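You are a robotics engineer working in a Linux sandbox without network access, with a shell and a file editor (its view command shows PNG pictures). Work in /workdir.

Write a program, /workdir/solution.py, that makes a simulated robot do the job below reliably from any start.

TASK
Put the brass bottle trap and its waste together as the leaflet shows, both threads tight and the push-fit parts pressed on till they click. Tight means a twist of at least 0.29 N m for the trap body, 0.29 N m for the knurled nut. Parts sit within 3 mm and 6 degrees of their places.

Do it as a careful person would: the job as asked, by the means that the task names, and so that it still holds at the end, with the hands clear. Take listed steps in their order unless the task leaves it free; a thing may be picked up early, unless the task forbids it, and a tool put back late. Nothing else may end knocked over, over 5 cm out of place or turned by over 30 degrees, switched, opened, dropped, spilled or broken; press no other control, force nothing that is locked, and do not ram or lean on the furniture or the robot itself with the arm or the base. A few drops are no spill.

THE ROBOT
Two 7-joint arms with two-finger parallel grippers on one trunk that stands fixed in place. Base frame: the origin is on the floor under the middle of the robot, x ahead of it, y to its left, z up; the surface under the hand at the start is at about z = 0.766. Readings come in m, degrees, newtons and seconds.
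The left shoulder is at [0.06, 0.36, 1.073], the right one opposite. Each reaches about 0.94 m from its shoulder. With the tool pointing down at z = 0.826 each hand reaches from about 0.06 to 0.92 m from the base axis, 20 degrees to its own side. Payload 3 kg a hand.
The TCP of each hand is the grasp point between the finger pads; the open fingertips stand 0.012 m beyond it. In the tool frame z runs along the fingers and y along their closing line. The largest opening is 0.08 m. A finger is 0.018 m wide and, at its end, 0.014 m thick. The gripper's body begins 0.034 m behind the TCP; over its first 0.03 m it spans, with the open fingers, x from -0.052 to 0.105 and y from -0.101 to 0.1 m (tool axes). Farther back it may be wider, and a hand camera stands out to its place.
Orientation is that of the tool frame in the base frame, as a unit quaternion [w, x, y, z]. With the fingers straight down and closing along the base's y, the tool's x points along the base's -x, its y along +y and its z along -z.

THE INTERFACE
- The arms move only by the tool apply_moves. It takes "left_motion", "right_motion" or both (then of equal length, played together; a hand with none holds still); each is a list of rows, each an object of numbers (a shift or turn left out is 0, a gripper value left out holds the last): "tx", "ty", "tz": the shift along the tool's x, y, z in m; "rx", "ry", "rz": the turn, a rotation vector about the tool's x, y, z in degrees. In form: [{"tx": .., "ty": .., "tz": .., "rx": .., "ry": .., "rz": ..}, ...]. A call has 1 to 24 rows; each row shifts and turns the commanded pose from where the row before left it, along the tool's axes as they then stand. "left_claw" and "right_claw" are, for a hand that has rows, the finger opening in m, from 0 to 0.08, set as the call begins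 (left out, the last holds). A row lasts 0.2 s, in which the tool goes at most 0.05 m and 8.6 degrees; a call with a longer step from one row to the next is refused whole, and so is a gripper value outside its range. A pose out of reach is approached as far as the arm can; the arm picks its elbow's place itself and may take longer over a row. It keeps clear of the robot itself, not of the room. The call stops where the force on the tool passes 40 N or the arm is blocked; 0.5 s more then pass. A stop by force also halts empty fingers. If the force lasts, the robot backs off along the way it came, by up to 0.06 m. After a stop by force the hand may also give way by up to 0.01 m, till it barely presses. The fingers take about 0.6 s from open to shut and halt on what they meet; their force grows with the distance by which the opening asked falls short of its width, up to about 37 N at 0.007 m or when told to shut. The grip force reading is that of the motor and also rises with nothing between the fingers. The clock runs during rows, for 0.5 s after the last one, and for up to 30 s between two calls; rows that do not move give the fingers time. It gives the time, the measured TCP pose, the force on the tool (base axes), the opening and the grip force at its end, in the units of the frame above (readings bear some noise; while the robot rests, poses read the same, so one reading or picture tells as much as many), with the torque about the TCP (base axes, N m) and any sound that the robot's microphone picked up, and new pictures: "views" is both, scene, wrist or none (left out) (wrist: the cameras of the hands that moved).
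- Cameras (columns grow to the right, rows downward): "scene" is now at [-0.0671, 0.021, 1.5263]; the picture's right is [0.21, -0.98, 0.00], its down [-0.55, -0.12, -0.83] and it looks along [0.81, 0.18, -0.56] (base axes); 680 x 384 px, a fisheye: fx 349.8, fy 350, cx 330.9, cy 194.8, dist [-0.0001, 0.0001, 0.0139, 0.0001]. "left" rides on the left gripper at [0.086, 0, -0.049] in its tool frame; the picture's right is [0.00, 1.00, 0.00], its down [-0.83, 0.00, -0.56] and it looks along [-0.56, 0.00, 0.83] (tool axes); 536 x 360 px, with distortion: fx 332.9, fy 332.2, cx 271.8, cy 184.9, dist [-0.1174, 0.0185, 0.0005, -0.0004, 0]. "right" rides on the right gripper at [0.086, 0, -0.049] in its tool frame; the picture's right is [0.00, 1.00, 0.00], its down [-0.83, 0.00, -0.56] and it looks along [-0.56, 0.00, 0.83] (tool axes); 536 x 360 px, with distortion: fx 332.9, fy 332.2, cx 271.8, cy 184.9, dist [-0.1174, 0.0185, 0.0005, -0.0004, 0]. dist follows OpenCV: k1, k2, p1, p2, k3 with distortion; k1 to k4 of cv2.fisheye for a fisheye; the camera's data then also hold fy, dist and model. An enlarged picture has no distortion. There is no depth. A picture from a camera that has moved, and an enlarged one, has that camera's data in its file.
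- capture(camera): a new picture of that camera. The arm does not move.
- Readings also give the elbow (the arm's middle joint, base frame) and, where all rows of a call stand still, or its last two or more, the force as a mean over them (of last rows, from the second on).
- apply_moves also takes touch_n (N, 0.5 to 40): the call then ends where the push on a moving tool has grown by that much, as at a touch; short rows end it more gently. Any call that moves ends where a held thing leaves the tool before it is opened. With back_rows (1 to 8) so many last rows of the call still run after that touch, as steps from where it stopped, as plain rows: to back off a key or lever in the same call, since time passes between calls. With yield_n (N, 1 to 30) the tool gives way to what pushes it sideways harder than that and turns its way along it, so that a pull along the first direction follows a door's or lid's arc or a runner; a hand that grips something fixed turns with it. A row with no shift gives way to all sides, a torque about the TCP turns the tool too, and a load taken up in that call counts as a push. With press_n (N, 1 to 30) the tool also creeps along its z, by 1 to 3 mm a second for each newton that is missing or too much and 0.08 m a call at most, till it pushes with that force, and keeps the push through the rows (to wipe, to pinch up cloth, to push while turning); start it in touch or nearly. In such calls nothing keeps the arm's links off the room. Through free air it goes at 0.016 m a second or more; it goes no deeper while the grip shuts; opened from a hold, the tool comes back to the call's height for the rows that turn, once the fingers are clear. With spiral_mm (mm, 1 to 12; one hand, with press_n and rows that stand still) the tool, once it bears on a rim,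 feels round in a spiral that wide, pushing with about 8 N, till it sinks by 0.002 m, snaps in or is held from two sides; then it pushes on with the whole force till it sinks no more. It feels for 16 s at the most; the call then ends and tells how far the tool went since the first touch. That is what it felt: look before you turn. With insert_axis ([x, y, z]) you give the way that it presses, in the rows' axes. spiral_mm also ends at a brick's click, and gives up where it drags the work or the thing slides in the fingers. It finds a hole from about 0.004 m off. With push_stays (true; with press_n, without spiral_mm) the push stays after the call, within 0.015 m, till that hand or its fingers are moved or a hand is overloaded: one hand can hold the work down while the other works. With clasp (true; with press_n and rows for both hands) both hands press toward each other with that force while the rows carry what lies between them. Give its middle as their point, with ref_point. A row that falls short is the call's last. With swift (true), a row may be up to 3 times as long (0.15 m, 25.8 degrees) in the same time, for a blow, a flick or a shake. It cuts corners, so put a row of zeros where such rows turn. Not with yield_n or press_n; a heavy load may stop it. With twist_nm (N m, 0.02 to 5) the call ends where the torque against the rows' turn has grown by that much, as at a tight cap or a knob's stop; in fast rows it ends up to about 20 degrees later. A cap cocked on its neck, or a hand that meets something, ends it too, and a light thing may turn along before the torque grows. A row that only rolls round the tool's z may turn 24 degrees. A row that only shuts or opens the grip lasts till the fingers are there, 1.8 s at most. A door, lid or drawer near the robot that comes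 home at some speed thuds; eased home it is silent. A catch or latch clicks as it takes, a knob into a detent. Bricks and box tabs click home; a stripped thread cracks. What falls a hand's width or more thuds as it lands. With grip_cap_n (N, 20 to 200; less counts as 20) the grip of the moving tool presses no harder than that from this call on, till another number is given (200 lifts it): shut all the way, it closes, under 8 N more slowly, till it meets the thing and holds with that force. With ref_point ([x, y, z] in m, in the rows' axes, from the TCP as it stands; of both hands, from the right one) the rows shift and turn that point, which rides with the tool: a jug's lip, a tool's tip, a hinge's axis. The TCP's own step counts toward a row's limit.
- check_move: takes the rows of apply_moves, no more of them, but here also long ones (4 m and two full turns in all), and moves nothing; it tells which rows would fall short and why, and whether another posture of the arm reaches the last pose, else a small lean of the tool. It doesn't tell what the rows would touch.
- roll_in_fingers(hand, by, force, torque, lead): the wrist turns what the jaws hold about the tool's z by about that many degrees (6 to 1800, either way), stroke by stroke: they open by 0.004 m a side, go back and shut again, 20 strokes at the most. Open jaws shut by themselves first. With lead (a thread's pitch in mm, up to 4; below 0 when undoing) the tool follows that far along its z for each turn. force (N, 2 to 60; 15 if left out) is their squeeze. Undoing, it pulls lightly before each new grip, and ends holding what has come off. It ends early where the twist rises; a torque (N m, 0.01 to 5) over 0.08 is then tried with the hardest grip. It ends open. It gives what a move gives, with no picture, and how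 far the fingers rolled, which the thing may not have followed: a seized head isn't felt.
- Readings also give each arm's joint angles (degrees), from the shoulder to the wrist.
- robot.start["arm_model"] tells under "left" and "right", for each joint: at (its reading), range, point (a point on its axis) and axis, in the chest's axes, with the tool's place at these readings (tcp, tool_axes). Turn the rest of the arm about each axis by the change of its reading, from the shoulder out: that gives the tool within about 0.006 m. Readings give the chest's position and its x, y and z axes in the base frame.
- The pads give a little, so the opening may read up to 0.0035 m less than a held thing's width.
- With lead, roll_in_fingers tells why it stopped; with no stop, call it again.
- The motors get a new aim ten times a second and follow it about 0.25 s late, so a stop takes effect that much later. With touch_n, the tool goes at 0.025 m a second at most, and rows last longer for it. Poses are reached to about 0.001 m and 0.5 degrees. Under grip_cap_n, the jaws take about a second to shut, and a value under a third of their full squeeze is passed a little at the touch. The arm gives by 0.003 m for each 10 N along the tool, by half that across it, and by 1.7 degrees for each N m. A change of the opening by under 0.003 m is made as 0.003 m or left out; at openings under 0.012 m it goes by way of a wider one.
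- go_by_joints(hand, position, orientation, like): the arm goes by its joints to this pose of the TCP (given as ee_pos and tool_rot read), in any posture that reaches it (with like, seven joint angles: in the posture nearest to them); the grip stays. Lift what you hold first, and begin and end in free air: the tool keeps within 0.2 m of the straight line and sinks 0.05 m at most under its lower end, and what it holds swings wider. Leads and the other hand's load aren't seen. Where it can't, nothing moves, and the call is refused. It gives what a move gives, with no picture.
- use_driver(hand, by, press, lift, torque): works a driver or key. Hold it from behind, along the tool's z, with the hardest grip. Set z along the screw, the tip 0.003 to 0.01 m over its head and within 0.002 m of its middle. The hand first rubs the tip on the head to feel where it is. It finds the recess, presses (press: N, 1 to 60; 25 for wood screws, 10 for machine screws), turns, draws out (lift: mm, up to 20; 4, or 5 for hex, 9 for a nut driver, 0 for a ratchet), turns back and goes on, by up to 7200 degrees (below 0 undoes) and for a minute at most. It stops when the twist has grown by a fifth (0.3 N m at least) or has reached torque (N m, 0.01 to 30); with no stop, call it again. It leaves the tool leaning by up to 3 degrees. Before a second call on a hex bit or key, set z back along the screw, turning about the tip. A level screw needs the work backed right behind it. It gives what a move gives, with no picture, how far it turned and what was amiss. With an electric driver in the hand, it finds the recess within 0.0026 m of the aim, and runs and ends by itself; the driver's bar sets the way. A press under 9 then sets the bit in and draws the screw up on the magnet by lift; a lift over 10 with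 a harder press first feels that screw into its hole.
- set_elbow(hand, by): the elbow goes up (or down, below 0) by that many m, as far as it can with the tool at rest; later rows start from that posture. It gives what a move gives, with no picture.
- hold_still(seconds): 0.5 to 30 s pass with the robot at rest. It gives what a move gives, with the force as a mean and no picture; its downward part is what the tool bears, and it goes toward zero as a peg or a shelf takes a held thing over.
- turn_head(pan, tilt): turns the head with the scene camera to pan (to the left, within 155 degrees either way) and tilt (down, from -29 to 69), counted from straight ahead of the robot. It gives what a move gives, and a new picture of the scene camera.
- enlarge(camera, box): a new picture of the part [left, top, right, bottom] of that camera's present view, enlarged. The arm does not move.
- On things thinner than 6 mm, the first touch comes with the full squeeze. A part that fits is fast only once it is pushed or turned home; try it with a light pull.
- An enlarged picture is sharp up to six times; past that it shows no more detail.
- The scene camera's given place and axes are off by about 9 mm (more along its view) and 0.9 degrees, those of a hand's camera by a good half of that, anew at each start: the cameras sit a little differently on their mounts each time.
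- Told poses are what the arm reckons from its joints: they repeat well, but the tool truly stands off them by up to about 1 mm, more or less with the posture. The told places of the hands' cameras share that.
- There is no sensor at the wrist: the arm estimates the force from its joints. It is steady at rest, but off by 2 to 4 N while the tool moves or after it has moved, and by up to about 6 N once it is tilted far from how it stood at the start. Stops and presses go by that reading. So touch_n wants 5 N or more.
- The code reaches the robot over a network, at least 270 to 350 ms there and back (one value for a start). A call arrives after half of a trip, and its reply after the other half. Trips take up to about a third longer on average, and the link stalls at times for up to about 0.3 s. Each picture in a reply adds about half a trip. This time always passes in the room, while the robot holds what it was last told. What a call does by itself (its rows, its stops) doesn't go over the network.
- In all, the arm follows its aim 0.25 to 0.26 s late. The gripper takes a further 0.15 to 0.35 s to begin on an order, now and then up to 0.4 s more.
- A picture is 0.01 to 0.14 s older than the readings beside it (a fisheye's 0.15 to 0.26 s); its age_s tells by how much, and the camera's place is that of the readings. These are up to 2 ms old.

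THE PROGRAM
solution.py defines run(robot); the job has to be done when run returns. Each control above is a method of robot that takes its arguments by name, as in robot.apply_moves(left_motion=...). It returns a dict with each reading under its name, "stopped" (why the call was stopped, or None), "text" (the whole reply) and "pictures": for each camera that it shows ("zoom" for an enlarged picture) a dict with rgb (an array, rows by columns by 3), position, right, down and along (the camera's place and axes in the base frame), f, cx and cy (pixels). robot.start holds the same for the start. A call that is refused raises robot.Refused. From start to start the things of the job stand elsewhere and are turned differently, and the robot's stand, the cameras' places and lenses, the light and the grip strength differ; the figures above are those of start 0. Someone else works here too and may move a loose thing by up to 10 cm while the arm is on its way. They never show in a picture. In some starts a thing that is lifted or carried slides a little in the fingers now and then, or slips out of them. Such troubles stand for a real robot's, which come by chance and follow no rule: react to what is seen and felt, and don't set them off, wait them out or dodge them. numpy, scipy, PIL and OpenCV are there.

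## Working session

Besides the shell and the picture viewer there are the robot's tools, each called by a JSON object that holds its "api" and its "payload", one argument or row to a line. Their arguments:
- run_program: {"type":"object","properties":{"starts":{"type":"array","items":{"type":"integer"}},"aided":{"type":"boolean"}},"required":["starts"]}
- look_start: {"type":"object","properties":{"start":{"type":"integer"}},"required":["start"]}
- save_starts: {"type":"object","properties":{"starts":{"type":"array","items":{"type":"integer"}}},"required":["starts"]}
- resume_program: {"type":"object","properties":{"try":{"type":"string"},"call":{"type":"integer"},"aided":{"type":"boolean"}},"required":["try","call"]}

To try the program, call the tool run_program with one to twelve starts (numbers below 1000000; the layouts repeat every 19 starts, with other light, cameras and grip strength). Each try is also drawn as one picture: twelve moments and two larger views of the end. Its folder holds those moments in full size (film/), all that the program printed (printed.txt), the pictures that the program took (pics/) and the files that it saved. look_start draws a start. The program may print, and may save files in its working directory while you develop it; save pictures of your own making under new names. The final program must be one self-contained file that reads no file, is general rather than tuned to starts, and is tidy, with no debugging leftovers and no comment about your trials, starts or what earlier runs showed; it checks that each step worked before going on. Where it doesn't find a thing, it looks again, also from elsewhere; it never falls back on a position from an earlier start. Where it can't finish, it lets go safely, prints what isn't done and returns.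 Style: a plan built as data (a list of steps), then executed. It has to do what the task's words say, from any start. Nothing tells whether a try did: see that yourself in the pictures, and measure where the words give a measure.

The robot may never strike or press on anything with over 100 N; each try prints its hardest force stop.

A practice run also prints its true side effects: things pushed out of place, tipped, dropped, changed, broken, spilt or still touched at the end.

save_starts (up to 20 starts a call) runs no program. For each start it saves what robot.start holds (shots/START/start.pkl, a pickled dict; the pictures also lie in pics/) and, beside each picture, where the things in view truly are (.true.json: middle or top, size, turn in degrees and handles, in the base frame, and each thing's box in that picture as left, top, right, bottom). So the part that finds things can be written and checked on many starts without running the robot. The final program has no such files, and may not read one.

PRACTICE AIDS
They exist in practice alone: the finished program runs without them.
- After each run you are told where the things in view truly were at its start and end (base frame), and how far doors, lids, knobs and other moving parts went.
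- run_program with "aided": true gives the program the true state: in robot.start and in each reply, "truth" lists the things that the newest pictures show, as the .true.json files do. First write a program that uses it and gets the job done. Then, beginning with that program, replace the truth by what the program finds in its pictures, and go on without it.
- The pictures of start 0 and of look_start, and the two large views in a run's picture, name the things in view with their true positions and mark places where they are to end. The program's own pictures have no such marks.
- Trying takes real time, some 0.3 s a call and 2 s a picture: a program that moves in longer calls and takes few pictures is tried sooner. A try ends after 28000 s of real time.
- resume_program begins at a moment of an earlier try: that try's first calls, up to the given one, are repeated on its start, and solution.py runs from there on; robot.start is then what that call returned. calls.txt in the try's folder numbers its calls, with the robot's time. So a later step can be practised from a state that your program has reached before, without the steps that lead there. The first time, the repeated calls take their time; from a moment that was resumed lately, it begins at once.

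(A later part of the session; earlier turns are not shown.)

```bash
cd /workdir; cat src/g_fit.py
```

```text
CLICK_FORCE = 31       # N
PINCH_BULGE = 0.5 * MM  # a ring held by its wall looks that much farther from the fingers than it is


@dataclass
class Grip:
    """A planned grip: the way in, the tool's pose in the part's frame and the fingers' opening."""
    way: Option
    tool: np.ndarray
    opening: float
    final: bool = True  # whether the part can be put on the trap in this grip


def grip_on(part, pose, ground, yaw, tilt):
    """The tool's pose in the part's frame for a grip, or None if the pads would not get hold."""
    dip = FINGERTIP * np.cos(np.radians(tilt)) + 0.009 * abs(np.sin(np.radians(tilt)))
    grip = tool_pose(Z * max(part.pinch * MM, part.tips * MM + dip), yaw, tilt) @ shift(-Y * part.wall * MM)
    down = -(pose @ grip)[2, 2]
    if down < 0.5:
        return None
    tips = apply(pose @ grip, np.array([[-0.009, 0, FINGERTIP], [0.009, 0, FINGERTIP]]))
    grip = grip @ shift(-Z * max(0, ground + 1.2 * MM - tips[:, 2].min()) / down)
    contact = apply(inverse(grip), Z * part.pinch * MM)
    return grip if abs(contact[0]) < 0.007 and contact[2] < 0.011 else None


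def grip_cost(hand, pose, tool):
    """A good grip is from above, with level jaws, and lets the camera see what lies under the part."""
    under = unit(apply(inverse(tool @ hand.mount) @ pose, -Z * HOVER * MM))
    return ((180 - lean_of(tool)) / 35) ** 2 + 20 * tool[2, 1] ** 2 + 1.5 * (abs(under[1]) > 0.43)


def way_in(tool):
    """The tool's poses on the way to a grip, in it and after the lift."""
    return [tool @ shift(-Z * 0.08), tool @ shift(-Z * 0.03), tool, shift(Z * 0.04) @ tool]


def fingertips_at(point, yaw, tilt):
    """The tool's pose with the lower edges of its fingertips either side of a point."""
    return tool_pose(point, yaw, tilt) @ shift([-0.009 * np.sign(round(tilt / 10)), 0, -FINGERTIP])


class Fitter(Bench):
    """Putting the parts on the trap."""

    def __init__(self, robot):
        super().__init__(robot)
        self.origin = None
        self.failed_grips = []

    def put_on(self, step):
        astray = self.origin and not self.hand.load and step.part not in self.room.loose
        if not (astray and self.settle(step)):
            if not self.hand.load:
                self.take(step)
            self.insert(step)
            if not self.settle(step):
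                raise Trouble("it is not seen on the trap")
        self.origin, self.failed_grips = None, []
        self.sounds.clear()

    def placings(self, step, held):
        """The ways to bring a held part down on the trap, from where the camera sees past it."""
        eye = (inverse(held) @ self.hand.mount)[:3, 3]
        sight = np.hypot(*eye[:2]) * HOVER / (HOVER + max(0, eye[2] / MM))
        aside = shift(-unit(eye * [1, 1, 0]) * max(0, step.part.shape.radius + 0.004 - sight))
        lowest = step.mouth + 2 if step.part.wall else step.release  # a finger inside a ring stops on the rim
        return [Option(0, [self.room.on_axis(step.mouth + HOVER, heading) @ aside @ inverse(held),
                           self.room.on_axis(step.mouth + 3, heading) @ inverse(held),
                           self.room.on_axis(lowest, heading) @ inverse(held)])
                for heading in (YAWS if step.heading is None else [step.heading])]

    def plan_grip(self, step):
        """Choose a hand that can both take the part and put it on. Gives the grip, or None."""
        part, room = step.part, self.room
        poses = [room.loose[part]]
        if part.reversible and lean_of(poses[0]) > 45:
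            poses.append(poses[0] @ turn(X * 180, part.shape.centre))
        ground = room.ground(part.middle(poses[0]))[2]
        on_trap = room.rise_of(part, poses[0]) > 0.03
        if part.wall and (on_trap or lean_of(poses[0]) > 20):
            return None
        snug, opening = (part, *room.fitted) if on_trap else (part,), opening_for(part, 14)
        best, limit = None, np.inf
        for tilt, pose in itertools.product((0,) if part.wall else TILTS, poses):
            grips = [grip_on(part, pose, ground, yaw, tilt) for yaw in range(0, 360, 5)]
            tools = [pose @ grip for grip in grips if grip is not None]
            options = [Option(abs(tilt) / 60 + grip_cost(self.hand, pose, tool) + self.tried(tool), way_in(tool))
                       for tool in tools]
            for hand in sorted(self.hands, key=lambda hand: hand is not self.hand):
                extra = 0 if hand is self.hand else 0.2
                taking = best_option(room, hand.arm, hand.joints, options, hand_balls(opening), snug, limit - extra)
                if taking is None:
                    continue
                grip = inverse(pose) @ taking.path[2]
                placings = self.placings(replace(step, heading=None), inverse(grip))
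                placing = best_option(room, hand.arm, taking.joints, placings, hand_balls(opening_for(part, 10)),
                                      room.fitted, limit - extra - taking.cost)
                if placing:
                    best, limit = (hand, pose, Grip(taking, grip, opening)), taking.cost + placing.cost + extra
        if best is None:
            return None
        self.hand, room.loose[part], grip = best
        return grip

    def plan_pinch(self, part):
        """Choose a hand that can pinch the part's wall, only to move it. Gives the grip, or None."""
        room, pose, options = self.room, self.room.loose[part], []
        core, opening = apply(pose, part.core()), np.ptp(part.rim()) + 0.014
        ways = unit(np.roll(core, 1, axis=0) - np.roll(core, -1, axis=0))
        for (point, way), yaw, tilt in itertools.product(zip(core[::2], ways[::2]), YAWS, (0, 25, -25)):
            tool = fingertips_at(point, yaw, tilt)
            for shallow, depth in enumerate((0.005, 0.002, 0)) if abs(way @ tool[:3, 1]) < 0.15 else ():
                down = shift(-Z * min(depth, point[2] - room.ground(point)[2] - 1.2 * MM)) @ tool
                cost = abs(tilt) / 25 + (core[:, 2].max() - point[2]) / 0.008 + shallow
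                options.append(Option(cost + self.tried(down), way_in(down)))
        with suppress(Trouble):
            option = self.choose(options, opening, (part, *room.fitted))
            return Grip(option, inverse(pose) @ option.path[2], opening, final=False)

    def tried(self, tool):
        """How often the fingers have closed along that line in vain."""
        return sum(abs(tool[:3, 1] @ other[:3, 1]) > 0.85 for other in self.failed_grips)

    def close_in(self, step):
        """Bring the open hand up to the part, looking at it from afar and from near. Gives the grip."""
        part, room = step.part, self.room
        for _ in range(6):
            if part not in room.loose:
                self.find(part)
            grip = self.plan_grip(step) or (self.plan_pinch(part) if min(part.rim()) else None)
            pose, hand = room.loose[part], self.hand
            if grip is None or not self.gets_to(grip.way):
                self.failed_grips += [pose @ grip.tool] if grip else []
                self.look_again_at(part)
                continue
            hand.open(grip.opening)
            seen = self.examine(part)
            if (seen is None or not agree(part, pose, seen, 0.015)
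                    or room.hand_clearance((seen @ grip.tool)[None], hand.balls(), (part, *room.fitted)) < -2 * MM):
                continue
            pose, tool = seen, seen @ grip.tool
            hand.glide(tool @ shift(-Z * (0.026 + max(0, part.highest(pose) - tool[2, 3]))))
            seen = self.examine(part)
            if seen is not None and agree(part, pose, seen, 0.004):
                return grip
            hand.glide(tool @ shift(-Z * 0.08))
        room.loose.pop(part, None)
        raise Trouble("no hand gets at it")

    def take(self, step):
        part, room = step.part, self.room
        grip = self.close_in(step)
        hand, tool = self.hand, room.loose[part] @ grip.tool
        self.failed_grips.append(tool)
        near = tool @ shift(-Z * np.linalg.norm((hand.pose - tool)[:3, 3]))
        hand.glide(near)
        by_wall = part.wall and grip.final
        if by_wall:
            self.dip_into_ring(tool)
        else:
            hand.feel(tool, 7, 0.004 if grip.final else 0.002)
        if np.linalg.norm((hand.measured - tool)[:3, 3]) > 0.003:
            hand.glide(near)
            raise Trouble("the fingers met something on their way down")
        width = hand.shut(200 if grip.final and not part.wall else 20) / MM
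        least, most = (part.width - 3.8, part.width + 2) if grip.final else (2, grip.opening / MM - 6)
        if not least < width < most:
            hand.open(grip.opening)
            hand.glide(near)
            raise Trouble(f"the fingers shut to {width:.1f} mm")
        self.origin = part, room.loose.pop(part), tool, hand.joints
        hand.load = part, shift(Z * (hand.measured - tool)[2, 3] * bool(by_wall)) @ inverse(grip.tool)
        hand.glide(shift(Z * 0.03) @ hand.pose, 0.015)
        if not grip.final:
            self.set_aside(grip.opening)
            raise Trouble("it first had to be moved to where the fingers can get round it")

    def set_aside(self, opening):
        """Put the pinched part on a free place of the counter. If it hangs, trail it, so that it lies flat."""
        room, hand = self.room, self.hand
        part, held = hand.load
        pose, tilt = hand.pose @ held, np.degrees(np.arcsin(-hand.pose[2, 0]))
        aside = Y * np.sign(part.middle(held)[1]) * np.mean(part.rim())
        if lean_of(pose) > 20:
            trail, tips = 2 * aside, 0.004
        else:
            trail, tips = 0 * Y, max(0, (hand.pose @ inverse(fingertips_at(0 * Z, hand.yaw, tilt)))[2, 3]
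                                     - part.lowest(pose))
        options = []
        for y, yaw in itertools.product(np.arange(-0.24, 0.17, 0.08), YAWS):
            spot = room.ground(apply(room.kit, np.array([-0.19, y, 0])))
            down = fingertips_at(spot + Z * (tips + MM), yaw, tilt) @ shift(-aside)
            crowd = sum(np.linalg.norm(other.middle(place) - spot) < 0.12 for other, place in room.loose.items())
            options.append(Option(10 * crowd + np.linalg.norm(spot - hand.pose[:3, 3]) / 0.2,
                                  [shift(Z * 0.065) @ down @ shift(trail), down]))
        option = self.choose(options, opening, hands=[hand])
        self.travel(option)
        with suppress(Trouble):
            hand.feel(shift(-Z * 2 * MM) @ option.path[1], 7, 0.004)
        hand.open(opening)
        room.loose[part] = shift(room.ground(apply(option.path[1], aside)))
        self.fallen.add(part)
        hand.glide(shift(Z * 0.06) @ hand.pose)

    def dip_into_ring(self, tool):
        """Put a finger into a ring, down to the peg that centres it if there is one."""
        hand = self.hand
        hand.feel(shift(Z * 0.003) @ tool, 7, 0.004)
        hand.feel(shift(-Z * 0.005) @ tool, 7, 0.0015)
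        if (tool - hand.measured)[2, 3] > 1.5 * MM:
            hand.glide(tool)

    def line_up(self, step):
        """Hold the part over the trap, and measure both. Gives its pose at height 0 on the axis."""
        part, room, hand = step.part, self.room, self.hand
        for _ in range(3):
            held = hand.load[1]
            self.travel(self.choose(self.placings(step, held), opening_for(part, 10), room.fitted, [hand]))
            tool, mouth = hand.measured, room.on_axis(step.mouth)[:3, 3]
            pose = tool @ held
            view = hand.look([mouth, pose[:3, 3], apply(pose, Z * part.shape.height)], 0.042)
            lever, blockers = part.middle(pose) - tool[:3, 3], hand.solids()[:6]
            likely = level(0.003) + [swing(tool[:3, axis], 3, lever) for axis in (0, 1)]
            possible = [slide(np.cross(Z, tool[:3, 1]), 0.008), slide(Z, 0.01), swing(tool[:3, 1], 20, lever)]
            hit = fit(view, part, pose, likely, blockers)
            slid = fit(view, part, pose, possible, blockers)[1]
            score, seen = better(hit, fit(view, part, slid, likely + [slide(Z, 0.002)], blockers))
            if score > 0.35:
                hand.load = part, shift(-Y * PINCH_BULGE * bool(part.wall)) @ inverse(tool) @ seen
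            self.locate_trap(view, step.onto)
            if lean_of(hand.pose @ hand.load[1]) < 6:
                return room.heading_of(hand.pose @ hand.load[1])
        raise Trouble("it keeps shifting in the fingers")

    def insert(self, step):
        """Lower the held part onto the trap and let go of it."""
        part, room, hand = step.part, self.room, self.hand
        self.sounds.clear()
        for _ in range(3):
            heading = self.line_up(step)
            held = hand.load[1]
            over, down = (room.on_axis(height, heading) @ inverse(held)
                          for height in (step.mouth + 3, step.release - 3))
            hand.glide(over, 0.015)
            hand.feel(down, 6 if part.wall else 8, 0.001 if part.wall else 0.002)
            if not part.wall and room.height_of(hand.measured @ held) > step.mouth - 2.5:
                hand.play([hand.pose] * 3, press_n=10, spiral_mm=4, insert_axis=(hand.pose[:3, :3].T @ -Z).tolist())
                down = shift(Z * (down - hand.pose)[2, 3]) @ hand.pose
                hand.feel(down, 8)
            if part.wall or room.height_of(hand.measured @ held) < step.mouth - 2.5:
                break
            hand.glide(over)
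        else:
            raise Trouble("it does not go on")
        if step.click and step.release == step.rest:
            hand.glide(shift(-Z * 0.011) @ down, MM, touch_n=CLICK_FORCE - 3)
        hand.open(opening_for(part, 9))
        room.fitted[part] = shift(Z * step.rest * MM) @ turn(Z * heading)
        hand.glide(hand.pose @ shift(-Z * 0.06), 0.02)

    def inspect(self, step):
        """Look at a part on the trap, from a second side if need be. Gives its pose, or None."""
        part, room = step.part, self.room
        seat = room.fitted.pop(part, shift(Z * step.rest * MM))
        top = room.on_axis(step.rest)[:3, 3] + Z * part.shape.height
        centre, radius = top - Z * part.shape.height / 4, part.shape.reach + 0.03
        camera = self.hand.measured @ self.hand.mount
        way = apply(inverse(camera), centre)
        in_sight = unit(way)[2] > 0.9 and way[2] < 0.23 and camera[2, 3] > top[2] + 0.03
        for from_here in (in_sight, False):
            room.fitted[part] = seat
            if not from_here:
                over = room.on_axis(max(step.mouth, room.height_of(shift(top))))[:3, 3]
                self.look_down_on(over, yaw=-50 if self.hand.yaw > 0 else 50)
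            pose = self.find_on_trap(self.hand.look(centre, radius), step)
            if pose is not None:
                room.fitted[part] = shift(Z * step.rest * MM) @ turn(Z * room.heading_of(pose))
                return pose
        return None

    def find_on_trap(self, view, step):
        """The pose of the part in a picture of the trap: in its seat, or else hung up over it."""
        part, room = step.part, self.room
        self.locate_trap(view, step.onto)
        seat = room.kit @ room.fitted.pop(part)
        blockers, mask = self.hand.solids() + room.stack(), view.coloured(part.colour, COLOURS_ON_TRAP)

        def rated(score, pose):
            share = coverage(view, part, [pose], mask, blockers)[0]
            return score * min(1, share / (0.8 if part.colour == "brass" else 0.6)), pose

        def possible(poses):
            if part.hooks:
                return room.clearance(np.array([apply(pose, part.core()) for pose in poses]), MM / 10) > 0
            return [part.lowest(pose) > seat[2, 3] - 1.5 * MM for pose in poses]

        turning = [swing(Z, 12)] if part.extras else []
        score, pose = fit(view, part, seat, [slide(Z, 0.0015)] + level(0.0005) + turning, blockers)
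        sight = part.middle(pose) - view.eye
        seated = rated(score, shift(sight * max(0, (seat - pose)[2, 3]) / sight[2]) @ pose)
        starts = self.perches(step, seat)
        if part.hooks:
            starts = np.array(starts)[possible(starts)]
            starts = starts[np.argsort(-coverage(view, part, starts, mask, blockers))[:50]]
        blur = blurs_for(view, part, part.middle(seat))[0]
        rough = [rated(*search(view, part, pose, [slide(Z, 0.004)] + leaning(pose, 10), blur, blockers))
                 for pose in starts]
        hung = [rated(*fit(view, part, pose, [slide(Z, 0.002)] + level(0.002) + leaning(pose, 5), blockers))
                for _, pose in unlike(part, rough, 5, 0.003, 8)]
        hung = [hit for hit in hung if possible([hit[1]])[0]]
        score, pose = better(seated, max(hung, key=lambda hit: hit[0], default=seated))
        return pose if score > 0.4 else None

    def perches(self, step, seat):
        """Poses in which a part may hang up over its seat; a ring may also hook on the rim."""
        part, bore = step.part, step.part.shape.section[:, 0].min()
        poses = [shift(Z * rise * MM) @ seat @ turn(lean, part.shape.centre)
                 for rise in np.arange(3, step.mouth - step.rest + 8, 8)
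                 for lean in (0 * X, *(20 * circle(1, 0.8)))[:9 if part.shape.height < 0.02 else 1]]
        for lean, slack, heading in itertools.product(part.hooks, (0, 0.0035, 0.007), range(0, 360, 20)):
            out, down = bore * (1 - np.cos(np.radians(lean))) + slack, bore * np.sin(np.radians(lean))
            poses += [self.room.on_axis(step.mouth, heading) @ shift([out, 0, -drop]) @ turn(Y * lean)
                      @ shift(-part.shape.centre) for drop in np.arange(down, -0.004, -0.004)]
        return poses

    def settle(self, step):
        """Press a part down till it sits in its place and has clicked. Tells whether it is on the trap."""
        part, room, felt_down = step.part, self.room, 0
        for presses in range(4):
            pose = self.inspect(step)
            if pose is None:
                return False
            height, lean = room.height_of(pose) - step.rest, lean_of(pose)
            seated = (height < 4 or felt_down) and lean < max(step.lean, 10 * (felt_down > 1))
            clicked = any("snap" in sound or "click" in sound for sound in self.sounds)
            if seated and (clicked or not step.click or felt_down > 1):
                return True
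            if presses == 3 or lean > 40:
                break
            felt = self.press(step, pose, presses)
            if seated and felt < -3.5:
                del room.fitted[part]
                return False
            felt_down += abs(felt) < 1.6
        del room.fitted[part]
        room.loose[part] = pose
        raise Trouble("it does not go down to its seat")

    def press(self, step, pose, presses):
        """Press a part down with the fingertips, one on its higher side. Gives its felt height over its rest."""
        part, room, lean = step.part, self.room, lean_of(pose)
        opening, ledge = part.ledge[0] * MM, step.rest + part.ledge[1]
        top = max(ledge, room.height_of(shift(Z * part.highest(pose)))) + 5
        low_side = heading_of(room.kit[:3, :3].T @ pose[:3, 2]) + 90 * presses * (lean < 8)
        options = []
        for yaw, tilt in itertools.product(YAWS, (0, 15, -15, -62, -75)):
            above, down = (room.on_axis(height) @ fingertips_at(0 * Z, yaw, tilt) for height in (top, ledge + 1))
            cost = abs(tilt) / 15 + min(5, lean / 3) * abs(np.cos(np.radians(yaw - low_side)))
            options.append(Option(cost, [above @ shift(-Z * 0.04), above, down]))
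        option = self.choose(options, opening, room.fitted)
        self.travel(option)
        hand, kit = self.hand, room.kit
        hand.open(opening)
        self.locate_trap(hand.look(part.middle(pose), part.shape.reach + 0.03), step.onto)
        away, above, down = (room.kit @ inverse(kit) @ tool for tool in option.path)
        hand.glide(above, 0.02)
        over_rim = top - max(ledge, step.mouth) - 2
        if lean > 8 and over_rim > 8:
            self.level_out(part, room.kit @ inverse(kit) @ pose, over_rim * MM)
        if step.click:
            hand.glide(shift(-Z * 0.022) @ down, 1.25 * MM, touch_n=CLICK_FORCE)
        else:
            hand.glide(shift(-Z * 0.014) @ down, MM, touch_n=12)
        felt = (hand.measured - down)[2, 3] / MM + 1
        hand.glide(above, 0.02)
        hand.glide(away @ shift(-Z * 0.02))
        return felt

    def level_out(self, part, pose, depth):
        """Meet the high side of a hooked part, which stands nearer to the axis, and follow it down and out."""
        hand, radius = self.hand, part.ledge[0] * MM / 2
        high = apply(pose, unit(pose[2, :3] * [1, 1, 0]) * radius + Z * part.ledge[1] * MM)
        way, end = unit(pose[:3, 2] * [1, 1, 0]), shift(-Z * depth) @ hand.pose
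        hand.glide(shift(way * ((high - self.room.kit[:3, 3]) @ way + radius + 0.002)) @ hand.pose)
        if hand.glide(end, MM, touch_n=8):
            hand.glide(shift((end - hand.pose)[:3, 3] * [1, 1, 0]) @ hand.pose, MM)

    def recover(self):
        """After trouble: put down what is held where it came from, and let go."""
        hand, room = self.hand, self.room
        if hand.load:
            part, pose, tool, joints = self.origin
            self.gets_to(Option(0, [shift(Z * 0.04) @ tool], joints))
            hand.feel(shift(Z * ((tool - hand.pose)[2, 3] - 0.003)) @ hand.pose, 7)
            room.loose[part] = hand.pose @ inverse(tool) @ pose
        elif self.origin and self.origin[0] not in (*room.loose, *room.fitted):
            part, pose, tool, _ = self.origin
            self.fallen.add(part)
            if not hand.opening and np.linalg.norm((hand.pose - tool)[:2, 3]) < 0.02:
                room.loose[part] = pose
            elif not hand.opening and np.linalg.norm((hand.pose - room.kit)[:2, 3]) > 0.13:
                self.origin = None  # too far off for it to have fallen on the trap
        if not hand.opening:
            hand.open(min(0.08, hand.reading("gripper_width") + 0.01))
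            hand.glide(hand.pose @ shift(-Z * 0.05), 0.02, touch_n=12)


def opening_for(part, play):
    return min(0.08, (part.width + play) * MM)
```

```bash
cd /workdir; cat src/a_head.py src/b_parts.py src/i_plan.py
```

```text
"""Put the brass bottle trap and its waste together as the leaflet shows.

The job is the list PLAN at the end of this file. Every part is found by fitting its
outline to the camera pictures, and every arm pose is checked for reach and clearance
before the arm goes there. Lengths are in m unless marked mm, angles are in degrees,
and a pose is a 4 x 4 matrix in the base frame.
"""
import itertools
from contextlib import suppress
from dataclasses import dataclass, replace

import cv2
import numpy as np
from scipy.optimize import least_squares
from scipy.spatial.transform import Rotation

MM = 0.001
X, Y, Z = np.eye(3)


class Trouble(Exception):
    """A step did not work; it may be tried again."""


# ---------------------------------------------------------------- poses

def shift(offset):
    pose = np.eye(4)
    pose[:3, 3] = offset
    return pose


def turn(rotation, about=(0, 0, 0)):
    """The turn by a rotation vector about a point."""
    pose = np.eye(4)
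    pose[:3, :3] = Rotation.from_rotvec(rotation, degrees=True).as_matrix()
    pose[:3, 3] = about - pose[:3, :3] @ about
    return pose


def apply(pose, points):
    return (points.reshape(-1, 3) @ pose[:3, :3].T + pose[:3, 3]).reshape(points.shape)


def inverse(pose):
    return np.linalg.inv(pose)


def unit(vector):
    return vector / np.linalg.norm(vector, axis=-1, keepdims=True)


def rotation_of(pose):
    return Rotation.from_matrix(pose[:3, :3]).as_rotvec(degrees=True)


def lean_of(pose):
    return np.degrees(np.arccos(np.clip(pose[2, 2], -1, 1)))


def heading_of(vector):
    return np.degrees(np.arctan2(vector[1], vector[0]))


def wrapped(angle):
    return (angle + 180) % 360 - 180


def tool_pose(position, yaw=0.0, tilt=0.0):
    """Fingers down and the camera behind them; a tilt swings the fingers forward."""
    return shift(position) @ turn(Z * yaw) @ turn(Y * (180 - tilt))


# ---------------------------------------------------------------- the parts

def circle(radius, step):
    """Directions to points that lie a step apart on a circle."""
    angle = np.arange(0, 2 * np.pi, step / radius)
    return np.array([np.cos(angle), np.sin(angle), 0 * angle]).T


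class Turned:
    """A round solid, from its section: (radius, height[, chamfer]) in mm, anticlockwise."""

    def __init__(self, section, lines=()):
        corners = np.array([corner[:2] for corner in section], float)
        points = []
        for i, corner in enumerate(corners):
            back, on = corners[i - 1] - corner, corners[(i + 1) % len(corners)] - corner
            chamfer = section[i][2] if len(section[i]) > 2 else 0.5
            if chamfer and corner[0] and back[0] * on[1] < back[1] * on[0]:
                points += [corner + chamfer * unit(back), corner + chamfer * unit(on)]
            else:
                points.append(corner)
        points = np.array(points)
        self.section = points * MM
        self.circles = [c * MM for c in np.array([*points, *lines]) if c[0]]
        self.radius, self.height = self.section.max(axis=0)
        self.centre, self.reach = Z * self.height / 2, np.hypot(self.radius, self.height / 2)
        mask = np.zeros((int(self.height * 1e4) + 200, int(self.radius * 1e4) + 100), np.uint8)
        cv2.fillPoly(mask, [np.round(points * 10 + [0, 100]).astype(np.int32)], 1)
        self.mask = cv2.erode(mask, np.ones((3, 3))).astype(bool)
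        self.field = cv2.distanceTransform(1 - mask, cv2.DIST_L2, 5) * MM / 10

    def cells(self, points):
        """The nearest cells of the section's grid, and how far off that grid the points are."""
        across = np.sqrt(points[..., 0] ** 2 + points[..., 1] ** 2) * 1e4 + 0.5
        up = points[..., 2] * 1e4 + 100.5
        columns, rows = np.minimum(across, self.mask.shape[1] - 1), np.clip(up, 0, len(self.mask) - 1)
        return (rows.astype(int), columns.astype(int)), (across - columns, up - rows)

    def holds(self, points):
        return self.mask[self.cells(points)[0]]

    def distance(self, points):
        cells, (across, up) = self.cells(points)
        return np.sqrt(self.field[cells] ** 2 + (across ** 2 + up ** 2) * (MM / 10) ** 2)

    def skin(self, step):
        """Points all over its surface."""
        circles = []
        for one, other in zip(self.section, np.roll(self.section, -1, axis=0)):
            count = int(np.linalg.norm(other - one) / step + 0.8)
            circles += [one + (other - one) * (i + 0.5) / count for i in range(count)]
        return np.vstack([circle(radius, step) * radius + Z * height
                          for radius, height in circles if radius])

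    def edges(self, eye, step):
        """Points on the circles and on the flanks seen from eye, with their tangents."""
        points, tangents = [], []
        for radius, height in self.circles:
            ways = circle(radius, step)
            points.append(ways * radius + Z * height)
            tangents.append(ways[:, [1, 0, 2]] * [-1, 1, 0])
        for (radius, low), (other, high) in zip(self.section, np.roll(self.section, -1, axis=0)):
            if radius == other and high > low + step and np.hypot(*eye[:2]) > radius > 0:
                heights = np.arange(low + step / 2, high, step / 2)[:, None]
                for side in (1, -1):
                    angle = np.arctan2(eye[1], eye[0]) + side * np.arccos(radius / np.hypot(*eye[:2]))
                    points.append(radius * (np.cos(angle) * X + np.sin(angle) * Y) + heights * Z)
                    tangents.append(np.ones_like(heights) * Z)
        return np.vstack(points), np.vstack(tangents)


class Block:
    """A box, from its extents along x, y and z in mm."""

    def __init__(self, *extents):
        self.low, self.high = np.array(extents).T * MM
        self.centre, self.reach = (self.low + self.high) / 2, np.linalg.norm(self.high - self.low) / 2

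    def holds(self, points):
        return ((points > self.low) & (points < self.high - MM / 5)).all(axis=-1)

    def distance(self, points):
        beyond = np.maximum(self.low - points, points - self.high)
        return np.linalg.norm(np.maximum(beyond, 0), axis=-1) + np.minimum(beyond.max(axis=-1), 0)

    def skin(self, step):
        """Points all over its surface."""
        ticks = [np.linspace(a, b, int((b - a) / step) + 2) for a, b in zip(self.low, self.high)]
        points = np.array(list(itertools.product(*ticks)))
        return points[((points == self.low) | (points == self.high)).any(axis=1)]

    def edges(self, eye, step):
        """Points on the edges of its top face, with their tangents."""
        points, tangents = [], []
        for axis, way in enumerate((X, Y)):
            along = np.arange(0, self.high[axis] - self.low[axis], step)[:, None]
            points += [self.high - along * way, np.r_[self.low[:2], self.high[2]] + along * way]
            tangents += [np.ones_like(along) * way] * 2
        return np.vstack(points), np.vstack(tangents)


@dataclass(eq=False)
class Part:
    """A part of the kit. Its frame has the origin in its foot and z along its axis. Sizes in mm."""
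    name: str
    shape: Turned
    colour: str
    seat: float = 0         # height of its foot over the board in the finished trap
    pinch: float = 0        # height at which the fingers take it
    width: float = 0        # its width there
    tips: float = 0         # height under which the fingertips may not reach
    wall: float = 0         # for a soft ring, which is taken by its wall: the wall's radius
    ledge: tuple = (0, 0)   # to press it down: the fingers' opening and the height they bear on
    pedestal: float = 0     # height of the pedestal it is laid out on
    rests: tuple = ()       # leans at which it can come to rest other than upright
    falls: tuple = ()       # further leans at which it may come to lie after a fall
    hooks: tuple = ()       # for a ring: leans at which it may hook on the trap's rim
    reversible: bool = False
    extras: tuple = ()      # pieces that are not round about its axis, each a shape and a pose

    def solids(self, pose):
        return [(self.shape, pose)] + [(shape, pose @ place) for shape, place in self.extras]

    def middle(self, pose):
        return apply(pose, self.shape.centre)

    def resting(self, lean, heading):
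        """Its pose when it lies on the plane z = 0 with its middle over the origin."""
        pose = turn(Z * heading) @ turn(Y * lean) @ shift(-self.shape.centre)
        return shift(-Z * self.lowest(pose)) @ pose

    def rim(self):
        """The inner and the outer radius of its wall at the top."""
        radii = self.shape.section[self.shape.section[:, 1] > self.shape.height - 3.5 * MM, 0]
        return radii.min(), radii.max()

    def core(self):
        """Points on a circle through the middle of that wall."""
        return circle(1, np.pi / 18) * np.mean(self.rim()) + Z * (self.shape.height - 3 * MM)

    def lowest(self, pose):
        return pose[2, 3] + (self.shape.section @ [-np.hypot(*pose[:2, 2]), pose[2, 2]]).min()

    def highest(self, pose):
        return pose[2, 3] + (self.shape.section @ [np.hypot(*pose[:2, 2]), pose[2, 2]]).max()


def ring(inner, outer, height, mouth=0.9):
    return Turned([(inner, 0, mouth), (outer, 0), (outer, height), (inner, height)])


RING = dict(pedestal=8, falls=(24, 50, 80), hooks=(12, 24, 36, 50, 65, 80))
STAND = Block((-55, 55), (-55, 55), (0, 9.8))
BOTTLE = Part(
    "bottle", Turned([(0, 9.8), (32.6, 9.8, 0), (32.6, 26.5), (26.7, 26.5), (26.7, 66.2), (21, 66.2),
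                      (21, 72.5), (21.7, 72.5, 0), (21.7, 83), (18.8, 83, 1), (18.8, 26, 0), (0, 26)],
                     lines=[(26.7, 61.8), (18.8, 65.4)]),
    "brass", extras=[(STAND, np.eye(4))])
BLACK_SEAL = Part(
    "black seal", ring(22.3, 26.7, 5), "dark",
    seat=66, pinch=4, width=4.9, tips=2.8, wall=23.6, ledge=(45.4, 5), **RING)
BODY = Part(
    "trap body", Turned([(22.3, 0), (26.7, 0), (26.7, 52), (20.4, 52), (20.4, 66), (16.2, 66, 1.3),
                         (16.2, 12, 0), (22.3, 12)], lines=[(26.7, 13), (26.7, 48.5)]),
    "brass", seat=71, pinch=61, width=40.8, tips=54.5, ledge=(28, 66), falls=(15,),
    extras=[(ring(13, 15.5, 36, 0.5), shift([0.0215, 0, 0.0315]) @ turn(Y * 90))])
TUBE = Part(
    "inlet tube", Turned([(15, 0, 0), (15.7, 0, 0.3), (15.7, 110, 0.3), (15, 110, 0)]), "brass",
    seat=93, pinch=100, width=31.4, tips=70, ledge=(18, 110), rests=(90,), reversible=True)
WASHER = Part(
    "blue washer", ring(16.3, 20.1, 6.8, 0.8), "blue",
    seat=137, pinch=4, width=39.4, tips=0.8, ledge=(33.4, 7), **RING)
NUT = Part(
    "knurled nut", Turned([(20.9, 0), (24.7, 0), (24.7, 19), (16.3, 19, 0.9), (16.3, 16, 0),
                           (20.9, 16)]),
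    "brass", seat=128, pinch=11, width=49.4, tips=3.5, ledge=(36, 19), rests=(90,), falls=(22, 158, 180))
WASTE = Part(
    "waste body", Turned([(16.2, 0), (19.3, 0), (19.3, 40), (28.7, 40), (28.7, 44), (19.6, 44),
                          (19.6, 50), (16.7, 50, 0.7), (16.7, 38), (9.7, 38), (9.7, 16, 0), (16.2, 16)],
                         lines=[(19.3, 16), (19.3, 18.5)]),
    "brass", seat=187, pinch=42, width=57.4, tips=28, ledge=(24, 50), rests=(77,), falls=(15, 180))
WHITE_SEAL = Part(
    "white seal", ring(20.1, 28.7, 6), "white",
    seat=231, pinch=5, width=8.9, tips=2.8, wall=23.6, ledge=(42, 6), **RING)
FLANGE = Part(
    "flange", Turned([(13.7, 0), (16.4, 0), (16.4, 12), (28.7, 12), (28.7, 18, 1), (13.7, 18, 1)]),
    "brass", seat=225, pinch=15, width=57.4, tips=6, ledge=(28, 18), rests=(44,), falls=(15, 30, 158, 180))
CATCHER = Part(
    "hair catcher", Turned([(0, 0), (13.2, 0), (13.2, 14), (11.5, 14, 0), (11.5, 2), (6, 2), (6, 36),
                            (0, 36)]),
    "dark", seat=225, pinch=31, width=12, tips=21, ledge=(0, 36), rests=(108,))
DOME = Part(
    "dome", Turned([(6.4, 0), (10.4, 0), (10.4, 10), (27.2, 10), (27.2, 14.5, 0), (0, 17), (0, 10),
                    (6.4, 10)]),
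    "brass", seat=251, pinch=12, width=53.8, tips=3, ledge=(0, 17), rests=(31,), falls=(15, 54, 158, 180))


# ---------------------------------------------------------------- the plan

@dataclass
class Prepare:
    words: str
    action: str

    def do(self, plumber):
        getattr(plumber, self.action)()


@dataclass
class PutOn:
    """Put a part on the trap. The heights are those of its foot over the board, in mm."""
    part: Part
    onto: Part
    mouth: float            # where it first meets the trap if it is off the axis
    release: float          # how far it is carried down
    rest: float             # where it comes to rest
    click: bool = False
    heading: float = None
    lean: float = 4.5       # the most it may lean there, until the next part presses it flat

    @property
    def words(self):
        return f"put the {self.part.name} on the {self.onto.name}" + " till it clicks" * self.click

    def do(self, plumber):
        plumber.put_on(self)


@dataclass
class Screw:
    """Screw a part tight, gripped so many mm over its foot, with one of the tilts and strokes."""
    part: Part
    onto: Part
    grip: float
    tilts: tuple
    strokes: tuple
    squeeze: float = 200
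    heading: float = None

    @property
    def words(self):
        return f"screw the {self.part.name} tight"

    def do(self, plumber):
        plumber.screw_tight(self)


PLAN = [
    Prepare("find the bottle", "find_kit"),
    Prepare("measure the bottle's place", "measure_kit"),
    Prepare("find the parts", "find_parts"),
    PutOn(BLACK_SEAL, BOTTLE, mouth=83, release=81.5, rest=66),
    PutOn(BODY, BOTTLE, mouth=83, release=77, rest=77, heading=-82),
    Screw(BODY, BOTTLE, grip=67, tilts=(0,), strokes=(180, 140, 100), heading=-90),
    PutOn(TUBE, BODY, mouth=137, release=93, rest=93),
    PutOn(WASHER, TUBE, mouth=203, release=166, rest=137, lean=14),
    PutOn(NUT, TUBE, mouth=187, release=164, rest=134),
    Screw(NUT, BODY, grip=13, tilts=(-62, -72, -82), strokes=(100, 80, 60), squeeze=30),
    PutOn(WASTE, TUBE, mouth=203, release=187, rest=187, click=True),
    PutOn(WHITE_SEAL, WASTE, mouth=237, release=235.5, rest=231),
    PutOn(FLANGE, WASTE, mouth=237, release=234.5, rest=225, click=True),
    PutOn(CATCHER, FLANGE, mouth=243, release=225, rest=225),
    PutOn(DOME, CATCHER, mouth=261, release=251, rest=251, click=True),
    Prepare("take the hands clear", "park_both"),
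]
LOOSE_PARTS = [step.part for step in PLAN if isinstance(step, PutOn)]
TRIES = 7


def attempt(plumber, step):
    """Do a step, again if need be. Tells whether it worked."""
    for _ in range(TRIES):
        try:
            step.do(plumber)
            return True
        except Exception as trouble:
            print(f"Trying to {step.words}: {trouble}")
        try:
            plumber.recover()
        except Exception as trouble:
            print(f"Putting it back: {trouble}")
    return False


def run(robot):
    plumber = Plumber(robot)
    for index, step in enumerate(PLAN):
        if not attempt(plumber, step):
            attempt(plumber, PLAN[-1])
            print("Not done:", "; ".join(step.words for step in PLAN[index:-1] or [step]))
            return
    print("The trap is put together.")
```

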